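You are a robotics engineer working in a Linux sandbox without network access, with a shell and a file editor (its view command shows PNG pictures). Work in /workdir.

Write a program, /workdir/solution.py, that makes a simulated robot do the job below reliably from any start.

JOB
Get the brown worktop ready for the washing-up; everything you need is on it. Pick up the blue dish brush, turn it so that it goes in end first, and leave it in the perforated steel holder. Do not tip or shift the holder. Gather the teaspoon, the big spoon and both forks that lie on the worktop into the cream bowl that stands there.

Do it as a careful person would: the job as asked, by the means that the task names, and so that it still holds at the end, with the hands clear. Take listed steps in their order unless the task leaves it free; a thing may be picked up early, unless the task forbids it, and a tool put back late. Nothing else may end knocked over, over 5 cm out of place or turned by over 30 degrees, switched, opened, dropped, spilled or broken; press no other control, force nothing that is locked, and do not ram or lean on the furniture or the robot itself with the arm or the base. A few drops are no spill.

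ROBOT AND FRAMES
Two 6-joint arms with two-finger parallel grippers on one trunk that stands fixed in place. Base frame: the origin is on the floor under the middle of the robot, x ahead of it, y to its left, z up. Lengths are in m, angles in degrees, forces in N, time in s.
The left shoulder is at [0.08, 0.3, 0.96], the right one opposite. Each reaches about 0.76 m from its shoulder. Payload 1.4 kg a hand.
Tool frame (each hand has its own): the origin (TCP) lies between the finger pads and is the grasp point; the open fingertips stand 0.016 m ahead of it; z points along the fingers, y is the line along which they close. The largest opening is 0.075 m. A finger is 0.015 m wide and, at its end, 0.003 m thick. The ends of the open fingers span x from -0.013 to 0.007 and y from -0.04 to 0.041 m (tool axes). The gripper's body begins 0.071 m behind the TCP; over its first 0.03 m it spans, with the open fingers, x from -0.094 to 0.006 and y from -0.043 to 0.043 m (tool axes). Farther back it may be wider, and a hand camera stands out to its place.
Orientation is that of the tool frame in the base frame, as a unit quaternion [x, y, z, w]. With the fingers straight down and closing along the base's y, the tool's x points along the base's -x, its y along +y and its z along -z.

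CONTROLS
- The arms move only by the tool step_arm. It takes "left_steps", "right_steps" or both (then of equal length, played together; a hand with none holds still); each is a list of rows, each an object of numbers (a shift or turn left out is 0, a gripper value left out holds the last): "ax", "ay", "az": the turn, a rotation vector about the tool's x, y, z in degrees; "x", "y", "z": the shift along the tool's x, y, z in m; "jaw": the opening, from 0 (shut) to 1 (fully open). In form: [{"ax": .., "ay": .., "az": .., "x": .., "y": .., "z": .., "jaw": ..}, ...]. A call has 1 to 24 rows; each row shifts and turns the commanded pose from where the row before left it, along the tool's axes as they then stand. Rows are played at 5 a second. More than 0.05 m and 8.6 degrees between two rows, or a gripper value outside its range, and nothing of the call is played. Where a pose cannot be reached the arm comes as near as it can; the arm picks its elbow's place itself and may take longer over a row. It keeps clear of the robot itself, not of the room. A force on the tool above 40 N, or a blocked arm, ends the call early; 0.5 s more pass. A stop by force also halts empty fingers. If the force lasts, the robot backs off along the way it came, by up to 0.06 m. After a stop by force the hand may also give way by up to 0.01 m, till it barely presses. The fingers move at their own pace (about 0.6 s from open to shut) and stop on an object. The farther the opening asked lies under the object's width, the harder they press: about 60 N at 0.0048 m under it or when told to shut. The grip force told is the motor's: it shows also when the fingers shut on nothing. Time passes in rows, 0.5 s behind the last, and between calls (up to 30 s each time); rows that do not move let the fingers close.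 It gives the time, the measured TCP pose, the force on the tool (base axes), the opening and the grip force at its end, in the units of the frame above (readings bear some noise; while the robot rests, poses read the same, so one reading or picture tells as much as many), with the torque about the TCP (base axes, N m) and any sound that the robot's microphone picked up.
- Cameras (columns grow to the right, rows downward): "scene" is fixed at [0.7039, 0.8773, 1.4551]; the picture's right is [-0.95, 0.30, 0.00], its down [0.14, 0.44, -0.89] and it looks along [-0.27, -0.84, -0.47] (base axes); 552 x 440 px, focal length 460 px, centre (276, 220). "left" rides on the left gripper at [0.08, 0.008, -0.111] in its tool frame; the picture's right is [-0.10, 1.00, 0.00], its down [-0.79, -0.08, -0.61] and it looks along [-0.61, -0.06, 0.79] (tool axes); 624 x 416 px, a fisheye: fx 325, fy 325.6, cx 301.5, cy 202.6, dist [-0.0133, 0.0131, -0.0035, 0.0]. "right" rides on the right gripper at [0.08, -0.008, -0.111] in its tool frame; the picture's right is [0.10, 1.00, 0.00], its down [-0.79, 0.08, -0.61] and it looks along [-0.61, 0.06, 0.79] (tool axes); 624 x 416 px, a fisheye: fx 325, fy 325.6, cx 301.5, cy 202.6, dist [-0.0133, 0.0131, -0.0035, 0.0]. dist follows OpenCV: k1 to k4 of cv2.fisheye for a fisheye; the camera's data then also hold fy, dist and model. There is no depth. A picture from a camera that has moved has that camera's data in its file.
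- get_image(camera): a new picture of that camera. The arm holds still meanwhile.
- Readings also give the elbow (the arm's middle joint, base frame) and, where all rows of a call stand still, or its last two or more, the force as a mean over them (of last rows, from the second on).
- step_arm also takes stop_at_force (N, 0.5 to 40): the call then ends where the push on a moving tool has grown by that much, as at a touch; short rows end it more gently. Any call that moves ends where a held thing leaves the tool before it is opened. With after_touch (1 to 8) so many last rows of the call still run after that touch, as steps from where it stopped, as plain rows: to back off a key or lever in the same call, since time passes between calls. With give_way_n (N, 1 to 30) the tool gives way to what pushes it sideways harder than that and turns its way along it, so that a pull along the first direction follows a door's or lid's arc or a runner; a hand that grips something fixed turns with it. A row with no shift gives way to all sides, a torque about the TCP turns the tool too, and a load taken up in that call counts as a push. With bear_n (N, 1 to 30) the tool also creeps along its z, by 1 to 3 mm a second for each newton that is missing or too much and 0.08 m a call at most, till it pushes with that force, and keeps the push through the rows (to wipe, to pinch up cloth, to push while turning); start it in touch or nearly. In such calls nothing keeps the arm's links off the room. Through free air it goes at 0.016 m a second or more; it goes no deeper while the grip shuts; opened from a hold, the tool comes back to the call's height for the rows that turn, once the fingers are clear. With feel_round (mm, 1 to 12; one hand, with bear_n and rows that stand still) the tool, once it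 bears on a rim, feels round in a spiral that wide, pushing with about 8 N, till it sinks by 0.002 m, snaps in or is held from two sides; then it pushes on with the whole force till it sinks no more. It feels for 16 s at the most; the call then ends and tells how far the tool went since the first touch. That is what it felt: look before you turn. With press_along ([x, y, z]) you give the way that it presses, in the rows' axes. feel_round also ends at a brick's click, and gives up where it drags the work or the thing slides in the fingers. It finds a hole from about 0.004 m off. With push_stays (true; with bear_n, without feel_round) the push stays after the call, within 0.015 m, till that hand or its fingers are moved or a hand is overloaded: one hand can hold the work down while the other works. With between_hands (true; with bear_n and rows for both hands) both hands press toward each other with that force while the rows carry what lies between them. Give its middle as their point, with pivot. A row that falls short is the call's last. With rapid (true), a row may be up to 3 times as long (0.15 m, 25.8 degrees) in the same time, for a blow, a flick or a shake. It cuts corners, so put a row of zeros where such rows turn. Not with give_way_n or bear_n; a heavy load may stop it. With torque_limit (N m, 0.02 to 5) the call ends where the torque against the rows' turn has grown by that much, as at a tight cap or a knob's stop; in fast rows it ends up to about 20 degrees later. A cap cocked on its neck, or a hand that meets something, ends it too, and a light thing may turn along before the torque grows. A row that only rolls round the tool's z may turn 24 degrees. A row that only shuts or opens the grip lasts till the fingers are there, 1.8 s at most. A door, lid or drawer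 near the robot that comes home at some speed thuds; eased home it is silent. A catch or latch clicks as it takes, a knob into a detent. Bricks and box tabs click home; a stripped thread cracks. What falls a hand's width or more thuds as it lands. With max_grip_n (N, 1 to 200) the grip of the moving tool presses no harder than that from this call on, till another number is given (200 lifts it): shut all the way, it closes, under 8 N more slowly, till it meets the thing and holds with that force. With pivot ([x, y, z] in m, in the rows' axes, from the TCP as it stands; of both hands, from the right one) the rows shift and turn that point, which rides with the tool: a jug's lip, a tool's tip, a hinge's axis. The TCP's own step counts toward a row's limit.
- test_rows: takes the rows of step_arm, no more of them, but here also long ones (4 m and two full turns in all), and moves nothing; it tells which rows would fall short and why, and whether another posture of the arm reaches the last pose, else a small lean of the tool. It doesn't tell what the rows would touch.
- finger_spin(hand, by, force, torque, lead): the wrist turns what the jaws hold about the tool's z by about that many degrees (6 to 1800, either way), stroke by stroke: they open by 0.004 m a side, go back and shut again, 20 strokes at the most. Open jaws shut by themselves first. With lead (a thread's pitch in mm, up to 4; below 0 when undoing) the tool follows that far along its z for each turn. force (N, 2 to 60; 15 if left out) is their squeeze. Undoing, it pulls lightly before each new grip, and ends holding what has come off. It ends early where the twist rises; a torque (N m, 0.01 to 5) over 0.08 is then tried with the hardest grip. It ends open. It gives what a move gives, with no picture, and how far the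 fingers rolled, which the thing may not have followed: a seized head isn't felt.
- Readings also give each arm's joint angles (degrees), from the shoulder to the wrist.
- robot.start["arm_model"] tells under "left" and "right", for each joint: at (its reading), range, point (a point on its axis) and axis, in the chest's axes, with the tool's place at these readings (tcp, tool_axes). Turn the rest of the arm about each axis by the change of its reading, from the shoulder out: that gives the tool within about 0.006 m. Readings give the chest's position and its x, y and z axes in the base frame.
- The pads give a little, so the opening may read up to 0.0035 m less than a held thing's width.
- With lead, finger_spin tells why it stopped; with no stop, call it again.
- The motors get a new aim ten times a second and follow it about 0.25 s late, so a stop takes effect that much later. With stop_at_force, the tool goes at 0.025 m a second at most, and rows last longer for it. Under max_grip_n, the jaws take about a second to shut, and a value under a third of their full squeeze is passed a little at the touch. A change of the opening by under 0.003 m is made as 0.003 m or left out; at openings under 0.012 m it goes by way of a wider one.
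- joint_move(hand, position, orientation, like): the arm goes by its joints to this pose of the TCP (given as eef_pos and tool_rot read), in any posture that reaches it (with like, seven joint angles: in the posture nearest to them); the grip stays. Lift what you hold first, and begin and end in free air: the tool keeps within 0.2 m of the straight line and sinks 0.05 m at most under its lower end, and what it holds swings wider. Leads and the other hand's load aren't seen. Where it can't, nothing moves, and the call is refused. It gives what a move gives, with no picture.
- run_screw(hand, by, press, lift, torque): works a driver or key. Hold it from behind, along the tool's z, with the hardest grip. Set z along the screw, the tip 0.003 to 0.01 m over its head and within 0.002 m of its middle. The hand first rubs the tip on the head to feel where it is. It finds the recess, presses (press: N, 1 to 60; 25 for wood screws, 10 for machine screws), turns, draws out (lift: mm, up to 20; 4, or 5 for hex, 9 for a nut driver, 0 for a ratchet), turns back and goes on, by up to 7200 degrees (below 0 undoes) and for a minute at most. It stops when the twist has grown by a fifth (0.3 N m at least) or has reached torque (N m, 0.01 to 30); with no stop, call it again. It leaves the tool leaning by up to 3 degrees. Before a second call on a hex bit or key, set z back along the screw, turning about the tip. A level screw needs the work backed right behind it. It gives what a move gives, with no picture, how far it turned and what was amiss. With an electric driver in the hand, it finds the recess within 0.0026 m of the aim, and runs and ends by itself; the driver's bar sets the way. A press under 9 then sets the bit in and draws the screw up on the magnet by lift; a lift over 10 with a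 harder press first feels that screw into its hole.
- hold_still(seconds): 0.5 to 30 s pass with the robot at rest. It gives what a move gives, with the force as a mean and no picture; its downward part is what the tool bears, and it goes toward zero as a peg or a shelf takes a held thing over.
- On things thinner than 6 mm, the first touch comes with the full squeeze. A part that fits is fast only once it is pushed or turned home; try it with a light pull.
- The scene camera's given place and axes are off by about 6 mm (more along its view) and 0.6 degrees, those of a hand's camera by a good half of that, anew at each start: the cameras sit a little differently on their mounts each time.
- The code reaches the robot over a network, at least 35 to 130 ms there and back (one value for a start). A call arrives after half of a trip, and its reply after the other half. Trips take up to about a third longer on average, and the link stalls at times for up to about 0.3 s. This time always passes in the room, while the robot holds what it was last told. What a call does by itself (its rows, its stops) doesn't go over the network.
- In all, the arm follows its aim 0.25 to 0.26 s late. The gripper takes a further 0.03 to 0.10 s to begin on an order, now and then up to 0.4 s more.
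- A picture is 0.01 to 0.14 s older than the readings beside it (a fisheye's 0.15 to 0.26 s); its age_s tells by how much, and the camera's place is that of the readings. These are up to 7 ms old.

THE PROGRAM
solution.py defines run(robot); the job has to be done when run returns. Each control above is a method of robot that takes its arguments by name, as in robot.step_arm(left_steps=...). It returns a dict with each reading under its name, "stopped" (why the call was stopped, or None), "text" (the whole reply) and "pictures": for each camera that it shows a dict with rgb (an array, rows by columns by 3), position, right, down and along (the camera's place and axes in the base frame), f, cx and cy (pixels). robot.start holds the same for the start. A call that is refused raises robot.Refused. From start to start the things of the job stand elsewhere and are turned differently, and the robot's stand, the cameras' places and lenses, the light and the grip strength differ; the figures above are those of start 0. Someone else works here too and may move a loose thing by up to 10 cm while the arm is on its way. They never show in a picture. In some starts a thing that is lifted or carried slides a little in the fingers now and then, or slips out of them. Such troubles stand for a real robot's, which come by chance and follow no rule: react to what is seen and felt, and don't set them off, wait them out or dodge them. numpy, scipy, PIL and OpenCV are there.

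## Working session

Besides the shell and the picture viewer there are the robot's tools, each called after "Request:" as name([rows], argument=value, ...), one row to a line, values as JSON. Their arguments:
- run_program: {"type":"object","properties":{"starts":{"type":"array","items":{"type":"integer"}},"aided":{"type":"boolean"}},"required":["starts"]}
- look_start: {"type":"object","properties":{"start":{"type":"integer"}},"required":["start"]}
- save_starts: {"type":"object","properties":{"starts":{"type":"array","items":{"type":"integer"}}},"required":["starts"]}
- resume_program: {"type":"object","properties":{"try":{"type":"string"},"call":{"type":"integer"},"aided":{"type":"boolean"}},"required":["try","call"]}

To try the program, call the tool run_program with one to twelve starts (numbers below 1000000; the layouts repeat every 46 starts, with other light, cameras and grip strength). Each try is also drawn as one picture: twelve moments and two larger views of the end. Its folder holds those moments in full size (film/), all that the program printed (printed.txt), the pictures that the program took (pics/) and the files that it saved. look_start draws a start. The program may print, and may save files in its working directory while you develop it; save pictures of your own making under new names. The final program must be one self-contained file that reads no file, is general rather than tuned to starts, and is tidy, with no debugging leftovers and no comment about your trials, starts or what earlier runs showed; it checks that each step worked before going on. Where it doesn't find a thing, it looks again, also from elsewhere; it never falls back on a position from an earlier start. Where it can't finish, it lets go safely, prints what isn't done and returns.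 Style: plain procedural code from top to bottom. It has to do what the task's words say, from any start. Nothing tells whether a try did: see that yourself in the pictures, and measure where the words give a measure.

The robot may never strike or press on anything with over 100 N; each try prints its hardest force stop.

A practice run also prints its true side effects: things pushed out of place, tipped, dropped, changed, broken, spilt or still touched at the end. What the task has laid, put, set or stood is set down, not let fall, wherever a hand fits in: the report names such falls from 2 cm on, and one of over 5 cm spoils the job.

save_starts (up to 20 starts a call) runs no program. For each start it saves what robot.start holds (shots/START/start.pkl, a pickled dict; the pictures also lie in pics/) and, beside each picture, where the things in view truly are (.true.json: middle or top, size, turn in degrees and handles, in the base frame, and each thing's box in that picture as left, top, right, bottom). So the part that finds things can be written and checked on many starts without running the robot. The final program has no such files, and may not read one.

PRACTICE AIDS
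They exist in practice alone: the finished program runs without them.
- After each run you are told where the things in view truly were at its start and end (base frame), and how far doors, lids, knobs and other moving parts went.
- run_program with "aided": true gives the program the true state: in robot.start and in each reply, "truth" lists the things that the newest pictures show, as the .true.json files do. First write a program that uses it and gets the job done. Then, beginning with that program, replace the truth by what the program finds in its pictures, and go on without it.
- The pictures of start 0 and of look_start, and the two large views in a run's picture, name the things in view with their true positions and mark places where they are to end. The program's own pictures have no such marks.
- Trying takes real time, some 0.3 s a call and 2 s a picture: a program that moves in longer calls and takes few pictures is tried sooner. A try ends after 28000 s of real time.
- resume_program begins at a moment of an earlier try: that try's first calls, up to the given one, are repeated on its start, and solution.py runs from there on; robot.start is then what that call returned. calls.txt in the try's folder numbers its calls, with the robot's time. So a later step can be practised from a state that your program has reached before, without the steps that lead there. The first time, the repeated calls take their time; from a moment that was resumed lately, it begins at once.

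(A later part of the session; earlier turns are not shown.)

View /workdir/view/a.png

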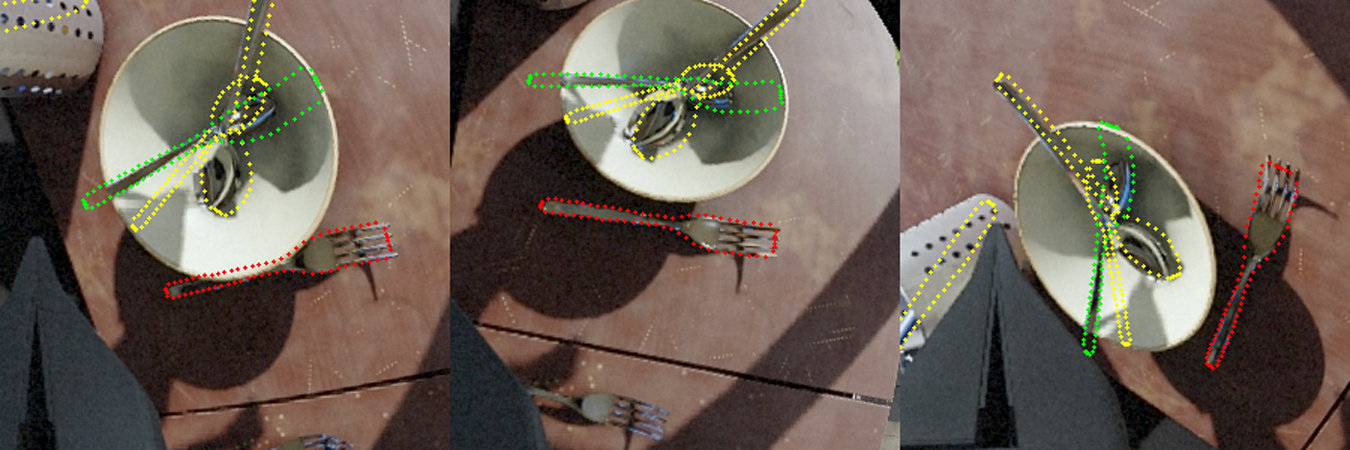

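```bash
cd /workdir && wc -l src/*.py dev/*.py | tail -50 && cat src/a_arm.py src/b_cam.py
```

```text
     7 dev/pics.py
    29 dev/rect.py
    12 dev/resume.py
    44 dev/search.py
    30 dev/shape.py
    12 dev/t5.py
    18 dev/t_aim.py
    12 dev/t_bowl.py
    15 dev/t_brush.py
    13 dev/t_brush2.py
    12 dev/t_cal.py
    23 dev/t_cal2.py
    34 dev/t_cal3.py
    16 dev/t_cal4.py
    17 dev/t_cal5.py
    29 dev/t_cal6.py
    10 dev/t_cal7.py
    30 dev/t_cal8.py
    18 dev/t_cal9.py
    11 dev/t_cmd.py
    16 dev/t_cue.py
    10 dev/t_find.py
     5 dev/t_find2.py
    17 dev/t_fric.py
    11 dev/t_held.py
    10 dev/t_in.py
    10 dev/t_in2.py
    13 dev/t_in3.py
    16 dev/t_mask.py
    10 dev/t_mos.py
    12 dev/t_ov.py
     8 dev/t_plan.py
     8 dev/t_plan2.py
    12 dev/t_plan3.py
     7 dev/t_plan4.py
    11 dev/t_plan5.py
    17 dev/t_rel.py
    16 dev/t_rob.py
    17 dev/t_sep.py
    19 dev/t_shape.py
    17 dev/t_slide.py
    11 dev/t_slip.py
    14 dev/t_top.py
    11 dev/t_trace.py
    19 dev/t_track.py
    14 dev/t_watch.py
    12 dev/tab.py
    14 dev/wedge.py
    57 dev/wrap.py
  4359 total
"""Stand the dish brush in the steel holder, then gather the cutlery into the bowl.

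The arms read their own pose some degrees off, so the program first looks round with both hand
cameras and works out those errors from the pictures. It then finds the things by fitting their
outlines to the pictures, and looks again before every grasp and every release.
"""
from itertools import combinations, product
from types import SimpleNamespace

import cv2
import numpy as np
from scipy.spatial.transform import Rotation


class Setback(Exception):
    """A step didn't work out."""


# ---------------------------------------------------------------- the arms

SHOULDER_Y = {"left": 0.3, "right": -0.3}
UPPER_ARM, FOREARM, FOREARM_RISE = 0.264, np.hypot(0.245, 0.06), np.arctan2(0.06, 0.245)
WRIST_LINK = 0.074
WRIST_TO_TCP = np.array([0.044, 0.0, 0.1663])
# The elbow is kept well short of straight, where the arm is hard to steer.
JOINT_LOW = np.radians([-100, -88, 32, -88, -88, -118])
JOINT_HIGH = np.radians([100, 118, 175, 88, 88, 118])
HOME = np.radians([0, 26.6, 93.2, 60, 0, 0])
FINGERS_DOWN = np.diag([-1.0, 1.0, -1.0])
FULL_GAP = 0.075
UP = np.array([0.0, 0.0, 1.0])

# An arm's errors: joint offsets (6), sag of four joints, shift of the arm (3),
# turn (3) and shift (3) of the camera on its mount.
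ERROR_USUAL = np.r_[np.zeros(6), np.radians([0.7, 0.5, 0.55, -1.0]), np.zeros(9)]
ERROR_SPREAD = np.r_[0.005, 0.015, 0.015, 0.04, 0.04, 0.06, [0.006] * 4, [0.005] * 3, [0.006] * 3, [0.003] * 3]


def turn(axis, angle):
    """Rotation matrices about the x, y or z axis."""
    i = "xyz".index(axis)
    j, k = (i + 1) % 3, (i + 2) % 3
    R = np.zeros(np.shape(angle) + (3, 3))
    R[..., i, i] = 1
    R[..., j, j] = R[..., k, k] = np.cos(angle)
    R[..., k, j] = np.sin(angle)
    R[..., j, k] = -np.sin(angle)
    return R


def rotation(vector):
    vector = np.asarray(vector, float)
    return Rotation.from_rotvec(vector.reshape(-1, 3)).as_matrix().reshape(vector.shape + (3,))


def apply(R, v):
    return (R @ np.asarray(v)[..., None])[..., 0]


def unit(v):
    return v / (np.linalg.norm(v, axis=-1, keepdims=True) + 1e-12)


def forward(hand, q):
    """Tool pose for the joint angles q."""
    fore = q[..., 1] + q[..., 2] - np.pi / 2 - FOREARM_RISE
    pitch = q[..., 1] + q[..., 2] + q[..., 3] - np.pi
    out = 0.02 + UPPER_ARM * np.sin(q[..., 1]) + FOREARM * np.cos(fore) - WRIST_LINK * np.sin(pitch)
    rise = UPPER_ARM * np.cos(q[..., 1]) - FOREARM * np.sin(fore) - WRIST_LINK * np.cos(pitch)
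    wrist = np.stack([0.06 + out * np.cos(q[..., 0]), SHOULDER_Y[hand] + out * np.sin(q[..., 0]), 0.96 + rise], -1)
    R = turn("z", q[..., 0]) @ turn("y", pitch) @ turn("x", q[..., 4]) @ FINGERS_DOWN @ turn("z", q[..., 5])
    return wrist + R @ WRIST_TO_TCP, R


def inverse(hand, p, R):
    """Joint angles for a tool pose. Out of reach, the elbow angle falls below its limit."""
    wrist = p - R @ WRIST_TO_TCP - [0.06, SHOULDER_Y[hand], 0.96]
    swing = np.arctan2(wrist[..., 1], wrist[..., 0])
    M = turn("z", -swing) @ R
    pitch = np.arctan2(-M[..., 0, 2], -M[..., 2, 2])
    out = np.hypot(wrist[..., 0], wrist[..., 1]) - 0.02 + WRIST_LINK * np.sin(pitch)
    rise = wrist[..., 2] + WRIST_LINK * np.cos(pitch)
    cosine = (out ** 2 + rise ** 2 - UPPER_ARM ** 2 - FOREARM ** 2) / (2 * UPPER_ARM * FOREARM)
    bend = np.arccos(np.clip(cosine, -1, 1))
    shoulder = np.arctan2(out, rise) - np.arctan2(FOREARM * np.sin(bend), UPPER_ARM + FOREARM * np.cos(bend))
    elbow = bend + FOREARM_RISE - 3 * np.maximum(cosine - 1, 0)
    return np.stack([swing, shoulder, elbow, pitch + np.pi - shoulder - elbow,
                     np.arcsin(np.clip(M[..., 1, 2], -1, 1)), np.arctan2(M[..., 1, 0], M[..., 1, 1])], -1)


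def within_limits(q):
    """The nearest joint angles within the limits; an arm that is too stretched is drawn in."""
    short = np.maximum(JOINT_LOW[2] - q[..., 2:3], 0)
    bend = np.minimum(short, JOINT_LOW[2] - FOREARM_RISE)
    return np.clip(q + short * [0, 0, 1, -1, 0, 0] + bend * [0, -0.5, 0, 0.5, 0, 0], JOINT_LOW, JOINT_HIGH)


def joint_error(q, error):
    """By how much the joints truly stand off their readings q."""
    fore = q[..., 1] + q[..., 2] - np.pi / 2 - FOREARM_RISE
    pitch = q[..., 1] + q[..., 2] + q[..., 3] - np.pi
    wrist = -np.sin(pitch) * (0.5 + 0.5 * np.cos(q[..., 4]))
    elbow = 0.4 * wrist + 0.7 * np.cos(fore)
    load = np.stack([0 * fore, 0.5 * elbow + 0.7 * np.sin(q[..., 1]), elbow, wrist,
                     np.cos(pitch) * np.sin(q[..., 4]), 0 * fore], -1)
    return error[:6] + load * np.r_[0, error[6:10], 0]


def arm_shift(hand, error):
    return error[10:13] + forward(hand, HOME)[0] - forward(hand, HOME + error[:6])[0]


def true_pose(hand, q, error):
    """Where the tool truly is when the joints read q."""
    p, R = forward(hand, q + joint_error(q, error))
    return p + arm_shift(hand, error), R


def joints_for(hand, p, R, error):
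    """What the joints have to read for the tool to be truly at this pose."""
    q = inverse(hand, p - arm_shift(hand, error), R)
    return q - joint_error(q - error[:6], error)


# ---------------------------------------------------------------- pictures and the arms' errors

TABLE_Z = 0.848


def pixels(view, local):
    """Where points given in the camera's axes show in its fisheye picture."""
    off_axis = np.hypot(local[..., 0], local[..., 1]) + 1e-9
    angle = np.arctan2(off_axis, local[..., 2])
    scale = angle * np.polyval(np.float32(view.lens), angle * angle) / off_axis
    return local[..., :2] * scale[..., None] * np.float32(view.focus) + np.float32(view.centre)


def sight_lines(view, uv):
    """The directions, in the camera's axes, in which these pixels look."""
    flat = (uv - view.centre) / view.focus
    angle = bent = np.linalg.norm(flat, axis=1)
    for _ in range(5):
        angle = bent / np.polyval(view.lens, angle * angle)
    return np.c_[unit(flat) * np.sin(angle)[:, None], np.cos(angle)]


def project(view, points):
    return pixels(view, np.float32((points - view.place) @ view.axes))


def cues_at(view, points):
    """A view's cues at a table of points in the room; NaN where they don't show."""
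    cues = cv2.remap(view.cues, project(view, points), None, cv2.INTER_LINEAR, borderValue=(np.nan,) * 4)
    if view.rim:
        share = (view.rim.p[2] - points[..., 2:]) / (view.place[2] - points[..., 2:])
        crossing = points + share * (view.place - points)
        cues[(share[..., 0] > 0) & (np.linalg.norm(crossing - view.rim.p, axis=-1) > view.rim.radius)] = np.nan
    return cues


def make_view(hand, picture, reading, errors):
    p = np.array(reading[hand + "_eef_pos"])
    R = Rotation.from_quat(reading[hand + "_tool_rot"]).as_matrix()
    view = SimpleNamespace(
        hand=hand, q=inverse(hand, p, R), rgb=picture["rgb"], rim=None,
        mount_axes=R.T @ np.transpose([picture["right"], picture["down"], picture["along"]]),
        mount_place=R.T @ (picture["position"] - p), lens=np.r_[picture["dist"][::-1], 1],
        focus=np.array([picture["f"], picture["fy"]]), centre=np.array([picture["cx"], picture["cy"]]))
    view.open = outside_gripper(view, reading[hand + "_finger_gap"])
    view.cues = colour_cues(view)
    (view.axes,), (view.place,) = camera_poses([view], errors)
    return view


def outside_gripper(view, gap):
    """The pixels that show the room, not the camera's own gripper or the lens's dark corners."""
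    finger = np.array([[8, -2, 19], [8, 6, 19], [7, 27, -45], [7, 24, -70], [7, -3, -70], [-94, -3, -50]]) / 1000
    finger[:, 1] += gap / 2
    body = np.array([[8, -50, -62], [8, 0, -64], [8, 50, -62], [20, 40, -110], [20, -40, -110]]) / 1000
    mask = np.zeros(view.rgb.shape[:2], np.uint8)
    cv2.circle(mask, np.int32(view.centre), int(1.04 * view.focus[0]), 1, -1)
    for part in finger, finger * [1, -1, 1], body:
        cv2.fillConvexPoly(mask, cv2.convexHull(np.int32(pixels(view, (part - view.mount_place) @ view.mount_axes))), 0)
    return mask > 0


def colour_cues(view):
    """Three layers in which the things stand out: what isn't the worktop's brown, what is blue, and what is light."""
    red, green, blue = cv2.split(cv2.GaussianBlur(np.float32(view.rgb), (0, 0), 0.7))
    brown = view.open & (red > 1.2 * green + 2) & (red > 1.1 * blue) & (blue > 0.7 * green)
    usual = np.median(green[brown] / red[brown]) if brown.sum() > 500 else 0.65
    cues = np.dstack([np.clip((green - usual * red) / (red + 20), -0.05, 0.35) / 0.12,
                      np.clip((blue - np.maximum(green, red)) / (blue + 20), -0.05, 0.3) / 0.15,
                      np.log(green + 10) / 0.4])
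    return np.float32(np.where(view.open[..., None], cues, np.nan))


def camera_poses(views, errors):
    axes, places = np.zeros((len(views), 3, 3)), np.zeros((len(views), 3))
    for hand, error in errors.items():
        own = [i for i, view in enumerate(views) if view.hand == hand]
        if own:
            p, R = true_pose(hand, np.array([views[i].q for i in own]), error)
            axes[own] = R @ rotation(error[13:16]) @ [views[i].mount_axes for i in own]
            places[own] = p + apply(R, np.array([views[i].mount_place for i in own]) + error[16:19])
    return axes, places


def skew(a, b, base):
    """The angle by which the sight lines a and b of two cameras, base apart, miss each other."""
    across_a, across_b = np.cross(unit(base), a), np.cross(unit(base), b)
    return (across_a * b).sum(-1) / np.sqrt((across_a ** 2).sum(-1) + (across_b ** 2).sum(-1) + 1e-6)


def marked_spots(view):
    """The sight lines to a view's distinct spots, and what each of them looks like."""
    grey = cv2.cvtColor(np.uint8(255 * (view.rgb / 255) ** 0.6), cv2.COLOR_RGB2GRAY)
    spots, looks = cv2.SIFT_create(1500, contrastThreshold=0.015).detectAndCompute(grey, np.uint8(view.open))
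    looks = looks if len(spots) else np.zeros((0, 128), np.float32)
    return sight_lines(view, np.reshape([spot.pt for spot in spots], (-1, 2))), np.sqrt(looks / (looks.sum(1, keepdims=True) + 1e-9))


def shared_spots(views):
    """The spots that two views have in common, each as the views' numbers and their sight lines."""
    shared = []
    for (i, (lines_i, looks_i)), (j, (lines_j, looks_j)) in combinations(enumerate(map(marked_spots, views)), 2):
        base = views[j].place - views[i].place
        if min(len(lines_i), len(lines_j)) < 10 or np.linalg.norm(base) < 0.03:
            continue
        alike = looks_i @ looks_j.T
        best = alike.argmax(1)
        second, first = np.partition(alike, -2, axis=1)[:, -2:].T
        sure = (1 - first < 0.64 * (1 - second)) & (alike.argmax(0)[best] == np.arange(len(best)))
        a, b = lines_i[sure], lines_j[best[sure]]
        fits = np.abs(skew(a @ views[i].axes.T, b @ views[j].axes.T, base)) < 0.15
        if fits.sum() >= 10:
            shared += [(i, j, *pair) for pair in zip(a[fits], b[fits])][:60]
    return shared


def calibrate(views):
    """Find the arms' errors that make the sight lines to the shared spots meet, and meet at the
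    worktop's height for those on the worktop. The views are put into their true places."""
    shared = shared_spots(views)
    if len(shared) < 100:
        raise Setback("the pictures show too little to go by")
    first, second, spot_a, spot_b = map(np.array, zip(*shared))
    usual, spread = np.tile(ERROR_USUAL, 2), np.tile(ERROR_SPREAD, 2)

    def misses(x):
        axes, places = camera_poses(views, dict(zip(SHOULDER_Y, x.reshape(2, -1))))
        a, b = apply(axes[first], spot_a), apply(axes[second], spot_b)
        base, normal = places[second] - places[first], np.cross(a, b)
        spots = places[first] + a * ((np.cross(base, b) * normal).sum(1) / (normal ** 2).sum(1))[:, None]
        return skew(a, b, base), spots, np.linalg.norm(normal, axis=1)

    x = usual
    for tolerance in 0.05, 0.03, 0.02, 0.01, 0.01, 0.005, 0.005, 0.003, 0.003, 0.002, 0.002, 0.002:
        miss, spots, parallax = misses(x)
        on_top = ((np.abs(miss) < 0.003) & (parallax > 0.2) & (tolerance < 0.004)
                  & (np.abs(spots - [0.56, 0.1, TABLE_Z]) < [0.22, 0.6, 0.02]).all(1))

        def residuals(x):
            miss, spots, _ = misses(x)
            return np.r_[miss, (spots[on_top, 2] - TABLE_Z) * 0.5] / tolerance

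        r = residuals(x)
        J = np.transpose([(residuals(x + d) - r) / 1e-4 for d in np.diag(spread) * 1e-4])
        weighted = J.T / (1 + r ** 2) ** 2
        x = x - spread * np.linalg.solve(weighted @ J + np.eye(len(x)), weighted @ r + (x - usual) / spread)
    errors = dict(zip(SHOULDER_Y, x.reshape(2, -1)))
    for view, axes, place in zip(views, *camera_poses(views, errors)):
        view.axes, view.place = axes, place
    return errors
```

```bash
cd /workdir && cat src/c_see.py
```

```text
# ---------------------------------------------------------------- the things' shapes
# A thing's x runs along it towards its head (upwards for what stands). Its outline is made of pairs of
# points, one just inside and one just outside, each as (along, raised, sideways, towards the camera).

BOWL_RADIUS, BOWL_HEIGHT = 0.086, 0.062
HOLDER_RADIUS, HOLDER_HEIGHT = 0.059, 0.148
STANDING = turn("y", -np.pi / 2)
NOT_BROWN, BLUE, LIGHT = np.eye(3, dtype=np.float32)
# The cues for things that aren't seen against the worktop.
ANY_STEEL, ANY_BLUE = [NOT_BROWN, BLUE, -0.7 * LIGHT], [BLUE, 0.5 * BLUE - 0.4 * LIGHT]


def long_shape(along, half_width, raised, cues, roundness, scale=0.001):
    """The shape of a long thing from its profile in mm."""
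    along, half_width, raised = np.array([along, half_width, raised]) * scale
    s = np.linspace(along[0] + 0.005, along[-1] - 0.005, 30)
    w, z = np.interp(s, along, half_width), np.interp(s, along, raised)
    sides = [np.c_[s, z, np.maximum(w - 0.002, 0), 0 * s], np.c_[s, z, w + 0.003, 0 * s]]
    ends = [[[along[i] + way * step, raised[i], share * w[i], 0]
             for i, way in ((0, -1), (-1, 1)) for share in (0.1, 0.3, 0.6)] for step in (-0.004, 0.004)]
    half = np.concatenate([sides, ends], 1)
    return SimpleNamespace(outline=np.stack([half, half * [1, 1, -1, 1]], 1), cues=cues, roundness=roundness,
                           stands=False, along=along, half_width=half_width, raised=raised)


def standing_shape(radius, height, cues, rim=(), walls=(), foot=()):
    """The shape of a round standing thing, with the angles and heights at which its edges show."""
    points = [(height, a) for a in rim] + [(height * share, 82) for share in walls] + [(0.002, a) for a in foot]
    z, angle = np.transpose(points) * [[1], [np.pi / 180]]
    half = np.array([np.c_[z, 0 * z, r * np.sin(angle), r * np.cos(angle)] for r in (radius - 0.003, radius + 0.004)])
    return SimpleNamespace(outline=np.stack([half, half * [1, 1, -1, 1]], 1), cues=cues, roundness=1.0,
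                           stands=True, radius=radius, height=height)


SPOON = ([-94.5, -90, -50, 0, 30, 38, 50, 64, 80, 90, 94.5], [2, 5.5, 5, 4, 3, 10, 17, 19.5, 16, 10, 2],
         [-7, -7, -3, 3, 7, 7, 6, 6, 6, 6, 6], [NOT_BROWN], 0.2)
SHAPES = {
    "fork": long_shape([-97.5, -92, -50, 0, 15, 25, 38, 55, 75, 97.5], [2, 5.5, 5, 3, 3.5, 7, 12, 12.5, 12, 11.5],
                       [-9, -9, -6, 0, 1, -1, -6, -9, -3, 9], [NOT_BROWN], 0.2),
    "big spoon": long_shape(*SPOON),
    "teaspoon": long_shape(*SPOON, scale=0.00074),
    "brush": long_shape([-125, -118, -110, -60, -10, 30, 70, 82, 92, 102, 115, 123], [3, 10, 12, 13, 11, 9, 9, 11, 18, 21, 16, 5],
                        [-13, -13, -12, -7, 2, 10, 14, 13, 11, 10, 10, 10], [BLUE], 0.7),
    "bowl": standing_shape(BOWL_RADIUS, BOWL_HEIGHT, [NOT_BROWN, LIGHT], rim=range(5, 180, 10)),
    "holder": standing_shape(HOLDER_RADIUS, HOLDER_HEIGHT, [NOT_BROWN, LIGHT, -0.5 * LIGHT],
                             range(45, 180, 12), np.linspace(0.1, 0.9, 9), range(10, 80, 20)),
    "salt shaker": standing_shape(0.021, 0.088, [LIGHT], walls=np.linspace(0.1, 0.7, 6), foot=range(10, 80, 20)),
}
LYING_HEIGHT = {"fork": 0.011, "big spoon": 0.009, "teaspoon": 0.007, "brush": 0.02}


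def spine(name, along):
    """Points of a long thing's middle line, in its own axes."""
    shape = SHAPES[name]
    return np.stack([along, 0 * along, np.interp(along, shape.along, shape.raised)], -1)


def thing_balls(name, p, R):
    """A long thing as a row of balls, with one more for bristles or the hollow of a spoon."""
    shape = SHAPES[name]
    along = np.linspace(shape.along[0] + 0.004, shape.along[-1] - 0.004, 16)
    points, radii = spine(name, along), np.interp(along, shape.along, shape.half_width)
    if name == "brush":
        points, radii = np.vstack([points, [0.102, 0, 0.002]]), np.r_[0.6 * radii, 0.022]
    elif name == "fork":
        radii = 0.3 * radii
    else:
        points, radii = np.vstack([points, shape.along[-1] * np.array([0.68, 0, 0])]), np.r_[0.3 * radii, 0.095 * shape.along[-1]]
    return p[..., None, :] + points @ np.swapaxes(R, -1, -2), radii


def ring(middle, radius, count=8):
    return middle + turn("z", np.linspace(0, 2 * np.pi, count, endpoint=False)) @ [radius, 0, 0]


def convex_parts(thing):
    """Sets of points whose hulls together cover a thing."""
    shape = SHAPES[thing.name]
    if shape.stands:
        foot = shape.radius * (0.6 if thing.name == "bowl" else 1)
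        return [np.vstack([ring(thing.p, foot, 24), ring(thing.p + shape.height * UP, shape.radius, 24)])]
    section = np.array([[0, 1, 0], [0, -1, 0], [0, 0, shape.roundness], [0, 0, -shape.roundness]])
    sections = spine(thing.name, shape.along)[:, None] + shape.half_width[:, None, None] * section
    return [thing.p + np.vstack(pair) @ thing.R.T for pair in zip(sections, sections[1:])]


def at_rest(name, roll):
    """The height and axes of a long thing that lies along x on the worktop, rolled by this angle."""
    if roll == 0:
        return TABLE_Z + LYING_HEIGHT[name], np.eye(3)
    R = turn("y", np.linspace(-0.2, 0.2, 81)) @ turn("x", roll)
    centres, radii = thing_balls(name, np.zeros(3), R)
    heights = (radii - centres[..., 2]).max(1)
    return TABLE_Z + heights.min(), R[heights.argmin()]


def upright_brush(holder, spin, lean, end):
    """Poses of the brush, head up, for a spin about itself, a lean in x and y, and a place of its
    handle's end counted from the middle of the holder's foot."""
    tail, neck = spine("brush", np.array([-0.125, 0.06]))
    R = rotation(np.c_[-lean[:, 1], lean[:, 0], 0 * spin]) @ turn("z", spin) @ Rotation.align_vectors([UP], [neck - tail])[0].as_matrix()
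    return holder.p + end - R @ tail, R


def leaning_brush(holder, heading, rise=0.005):
    """Poses of the brush leaning on the holder's rim in these directions, bristles down, with its
    handle's end against the wall at this height."""
    way, rise = np.c_[np.cos(heading), np.sin(heading)], rise + 0 * heading
    lean = np.arctan2(0.1, HOLDER_HEIGHT + 0.003 - rise)
    return upright_brush(holder, heading, lean[:, None] * way, np.c_[-0.044 * way, rise])


def heading_of(R):
    return np.arctan2(R[1, 0], R[0, 0])


def corner(a, b):
    """The signed distance from the quarter plane in which a and b are both negative."""
    return np.hypot(np.maximum(a, 0), np.maximum(b, 0)) + np.minimum(np.maximum(a, b), 0)


def distance_to(thing, points, hollow=False):
    """How far points are from a thing. Bowl and holder count as filled unless hollow is set."""
    shape = SHAPES[thing.name]
    if not shape.stands:
        local = (points - thing.p) @ thing.R
        along = np.clip(local[..., 0], shape.along[0], shape.along[-1])
        width, raised = np.interp(along, shape.along, shape.half_width), np.interp(along, shape.along, shape.raised)
        if thing.name == "brush":
            raised, width = raised - 0.008 * (along > 0.075), width + 0.006 * (along > 0.075)
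            return np.sqrt((local[..., 0] - along) ** 2 + local[..., 1] ** 2 + (local[..., 2] - raised) ** 2) - width
        return corner(np.hypot(local[..., 0] - along, local[..., 1]) - width, np.abs(local[..., 2] - raised) - 0.002)
    out, z = np.hypot(points[..., 0] - thing.p[0], points[..., 1] - thing.p[1]), points[..., 2] - TABLE_Z
    solid = corner(out - shape.radius, z - shape.height)
    if not hollow:
        return solid
    if thing.name == "bowl":
        inside = np.minimum(0.091 - np.hypot(out, np.minimum(z, BOWL_HEIGHT) - 0.099), z - 0.015)
    else:
        inside = np.minimum(HOLDER_RADIUS - 0.003 - out, z - 0.004)
    return np.where((inside > 0) & (z > shape.height), np.hypot(inside, solid), np.maximum(solid, inside))


def overlap(a, b):
    """Whether two finds claim the same place."""
    if SHAPES[a.name].stands and SHAPES[b.name].stands:
        return np.linalg.norm(a.p - b.p) < SHAPES[a.name].radius + SHAPES[b.name].radius - 0.01
    if SHAPES[a.name].stands:
        a, b = b, a
    return np.mean(distance_to(b, thing_balls(a.name, a.p, a.R)[0]) < 0.008) > 0.4


# ---------------------------------------------------------------- fitting shapes to pictures

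DICE = np.random.default_rng(0)


def optimise(score, middle, spread, rounds=10, count=150):
    """Maximise score, which rates many rows of parameters at once, by sampling round the best so far."""
    best = middle = np.array(middle, float)
    scatter = np.diag(spread)
    for _ in range(rounds):
        rows = np.vstack([best, middle + DICE.standard_normal((count, len(scatter))) @ scatter])
        rating = score(rows)
        elite = rows[np.argsort(-rating)[:max(count // 8, 12)]]
        scatter = np.vstack([(elite - middle) / np.sqrt(len(elite)), 0.02 * np.diag(spread)])
        best, middle = elite[0], elite.mean(0)
    return best, rating.max()


def outline_points(shape, view, p, R):
    section = np.array([0, 1, shape.roundness])
    across = apply(np.swapaxes(R, -1, -2), np.cross(R[..., 0], view.place - p))
    sideways = apply(R, section * unit(section * across))
    basis = np.stack(np.broadcast_arrays(R[..., 0], R[..., 2], sideways, np.cross(sideways, R[..., 0])), -2)
    return p[:, None] + shape.outline.reshape(-1, 4) @ basis


def outline_fit(name, views, p, R, cues=None):
    """For each pose: how well the pictures show the thing's outline there (up to 1), and the share of it in sight."""
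    shape, fit, seen, weights = SHAPES[name], 0, 0, 0
    for view in views:
        values = cues_at(view, outline_points(shape, view, p, R)).reshape(len(p), 2, 2, -1, 3)
        contrast = np.tanh(np.max([(values[:, 0] - values[:, 1]) @ cue for cue in cues or shape.cues], 0))
        if not shape.stands:
            contrast = 0.75 * contrast.min(1, keepdims=True) + 0.25 * contrast.max(1, keepdims=True)
        weight = 1 / np.maximum(np.linalg.norm(view.place - p, axis=1), 0.2) ** 3
        fit = fit + weight * np.nan_to_num(contrast).mean((1, 2))
        seen = seen + weight * np.isfinite(contrast).mean((1, 2))
        weights = weights + weight
    return 1.1 * fit / (seen + 0.1 * weights), seen / weights


def fit_thing(name, views, p, R, spread, frame=None, cues=None, penalty=None, count=150):
    """Fit a thing near the pose p, R. spread tells how far it may be shifted along, and turned about, the
    axes of a frame; unless one is given, that is level, with its x along the thing."""
    origin, axes = frame or (p, turn("z", heading_of(R)))

    def poses(rows):
        turned = rotation(rows[:, 3:] @ axes.T)
        return origin + turned @ (p - origin) + rows[:, :3] @ axes.T, turned @ R

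    def score(rows):
        unlikely = 0.002 * ((rows / (np.array(spread) + 1e-9)) ** 2).sum(1) + (penalty(*poses(rows)) if penalty else 0)
        return outline_fit(name, views, *poses(rows), cues)[0] - unlikely

    rows, fit = optimise(score, np.zeros(6), spread, 2 + 2 * np.count_nonzero(spread), count)
    found_p, found_R = poses(rows[None])
    seen = outline_fit(name, views, found_p, found_R)[1][0]
    return SimpleNamespace(name=name, p=found_p[0], R=found_R[0], fit=fit * min(seen / 0.25, 1), seen=seen)


def unhidden(views, things, target=None):
    """The views without what these things hide: of the worktop, or of a target point."""
    result = []
    for view in views:
        cues, depth = view.cues.copy(), np.inf if target is None else np.linalg.norm(view.place - target)
        for part in (part for thing in things if np.linalg.norm(view.place - thing.p) < depth for part in convex_parts(thing)):
            if (unit(part - view.place) @ view.axes[:, 2]).min() > -0.2:
                cv2.fillConvexPoly(cues, cv2.convexHull(np.int32(project(view, part))), (np.nan,) * 3)
        result.append(SimpleNamespace(**{**vars(view), "cues": cues}))
    return result


def table_grid(low, high, step, z):
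    x, y = np.meshgrid(np.arange(low[0], high[0], step), np.arange(low[1], high[1], step), indexing="ij")
    return np.stack([x, y, np.full_like(x, z)], -1)


def peaks(rating, count, apart):
    """The indices of the highest values that lie at least so many cells apart."""
    rating, found = rating.copy(), []
    for _ in range(count):
        i, j = np.unravel_index(rating.argmax(), rating.shape)
        found.append((i, j))
        rating[max(i - apart, 0):i + apart + 1, max(j - apart, 0):j + apart + 1] = -np.inf
    return found


def find_standing(name, views, low, high):
    """Places that look like a standing thing, the likeliest first."""
    grid = table_grid(low, high, 0.006, TABLE_Z)
    rating = np.array([outline_fit(name, views, row, STANDING)[0] for row in grid])
    return [[SimpleNamespace(name=name, p=grid[at], R=STANDING)] for at in peaks(rating, 12, 5)]


def top_map(views, cue, grid):
    """A cue as seen from above, merged from the views, with all but narrow bright shapes taken out."""
    total, weights = 0, 1e-6
    for view in views:
        values = cues_at(view, grid) @ cue
        weight = np.isfinite(values) * (view.place[2] - grid[..., 2]) ** 2 / np.linalg.norm(view.place - grid, axis=-1) ** 5
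        total, weights = total + weight * np.nan_to_num(values), weights + weight
    merged = cv2.GaussianBlur(np.float32(total / weights), (0, 0), 0.7)
    return np.tanh(cv2.morphologyEx(merged, cv2.MORPH_TOPHAT, cv2.getStructuringElement(cv2.MORPH_ELLIPSE, (23, 23))))


def find_lying(name, views, low, high, rests):
    """Places that look like a long thing, the likeliest first, each with the ways in which it may lie there."""
    shape, step, border = SHAPES[name], 0.002, 70
    grid = table_grid(low - step * border, high + step * border, step, rests[0][0])
    above = top_map(views, shape.cues[0], grid)
    x, y = np.mgrid[-border:border + 1, -border:border + 1] * step
    yaws, ratings = np.radians(np.arange(0, 360, 4)), []
    for yaw in yaws:
        s, side = x * np.cos(yaw) + y * np.sin(yaw), np.abs(y * np.cos(yaw) - x * np.sin(yaw))
        side, past = side - np.interp(s, shape.along, shape.half_width), np.abs(s) - shape.along[-1]
        parts = (side < 0) & (past < 0), (np.abs(side - 0.005) < 0.003) & (past < 0), (side < 0.003) & (np.abs(past - 0.01) < 0.005)
        pattern = sum(weight * part / part.sum() for weight, part in zip((1, -0.7, -0.3), parts))
        ratings.append(cv2.matchTemplate(above, np.float32(pattern), cv2.TM_CCORR))
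    places = []
    for i, j in peaks(np.max(ratings, 0), 24, 15):
        yaw = yaws[np.argmax([rating[i, j] for rating in ratings])]
        places.append([SimpleNamespace(name=name, p=np.r_[grid[i + border, j + border, :2], z], R=turn("z", yaw + flip) @ R)
                       for z, R in rests for flip in (0, np.pi)])
    return sorted(places, key=lambda ways: -outline_fit(name, views, *map(np.array, zip(*[(way.p, way.R) for way in ways])))[0].max())


def fit_on_worktop(thing, views):
    """Fit a thing near its pose. Its height is left free only if there are views from several sides."""
    rise, rolled = 0.002 if len(views) > 2 else 0.0005, thing.R[2, 2] < 0.9
    if SHAPES[thing.name].stands:
        return fit_thing(thing.name, views, thing.p, thing.R, [0.005, 0.005, 0, 0, 0, 0])
    return fit_thing(thing.name, views, thing.p, thing.R, [0.005, 0.004, rise * (1 + rolled), 0.1 * rolled, 10 * rise, 0.035])


def find(name, views, low, high, others, count, rests=None):
    """The poses on the worktop, between two corners and beside the other things, that look most like
    this thing, the best first. rests are the ways in which it may lie, if not the right way up."""
    if SHAPES[name].stands:
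        places = find_standing(name, views, low, high)
    else:
        places = find_lying(name, views, low, high, rests or [at_rest(name, 0)])
    found = []
    for ways in places:
        if len(found) < count and not any(overlap(ways[0], other) for other in others + found):
            found.append(max((fit_on_worktop(way, views) for way in ways), key=lambda thing: thing.fit + 0.02 * thing.R[2, 2]))
    return sorted((thing for thing in found if not any(overlap(thing, other) for other in others)), key=lambda thing: -thing.fit)


def fit_brush_in_holder(holder, views):
    """The pose, leaning in the holder with its head up or caught higher in it, in which the brush fits the views best."""
    rim = SimpleNamespace(p=holder.p + HOLDER_HEIGHT * UP, radius=HOLDER_RADIUS - 0.003)
    views, fits = [SimpleNamespace(**{**vars(view), "rim": rim}) for view in views], []
    for rise in 0.005, 0.005, 0.04, 0.07, 0.1, 0.125, 0.15:
        p, R = leaning_brush(holder, DICE.uniform(-np.pi, np.pi, 200), rise)
        best = outline_fit("brush", views, p, R, ANY_BLUE)[0].argmax()
        fits.append(fit_thing("brush", views, p[best], R[best], [0.004, 0.004, 0.004, 0.1, 0.05, 0.05], cues=ANY_BLUE))
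    return max(fits, key=lambda thing: thing.fit - 0.1 * caught_high(thing))


def caught_high(thing):
    """Whether a thing is the brush with its handle's end well above the holder's floor."""
    return thing.name == "brush" and thing_balls("brush", thing.p, thing.R)[0][0, 2] > TABLE_Z + 0.05


def fit_piece_in_bowl(name, bowl, views, heading=None):
    """The pose in the bowl in which a piece fits the views best; near a heading if one is given."""
    turned = DICE.uniform(-np.pi, np.pi, 6000) if heading is None else DICE.normal(heading, 0.2, 6000)
    along, across = DICE.uniform([-0.045, -0.035], [0.045, 0.035], (6000, 2)).T
    R = turn("z", turned) @ turn("y", -8 * along + DICE.normal(0, 0.04, 6000))
    p = bowl.p + apply(turn("z", turned), np.c_[along, across, 0 * along + BOWL_HEIGHT + 0.02])
    for _ in range(6):
        centres, radii = thing_balls(name, p, R)
        p[:, 2] -= (distance_to(bowl, centres, True) - radii).min(1)

    def penalty(p, R):
        centres, radii = thing_balls(name, p, R)
        off_bowl = np.abs((distance_to(bowl, centres, True) - radii).min(1))
        return 10 * np.maximum(off_bowl - 0.008, 0) + 3 * np.maximum(p[:, 2] - TABLE_Z - 0.045, 0)

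    rating = outline_fit(name, views, p, R, ANY_STEEL)[0] - penalty(p, R)
    fits = [fit_thing(name, views, p[i], R[i], [0.004, 0.003, 0.003, 0.15, 0.04, 0.03], cues=ANY_STEEL, penalty=penalty)
            for i in np.argsort(-rating)[:5]]
    return max(fits, key=lambda thing: thing.fit)
```

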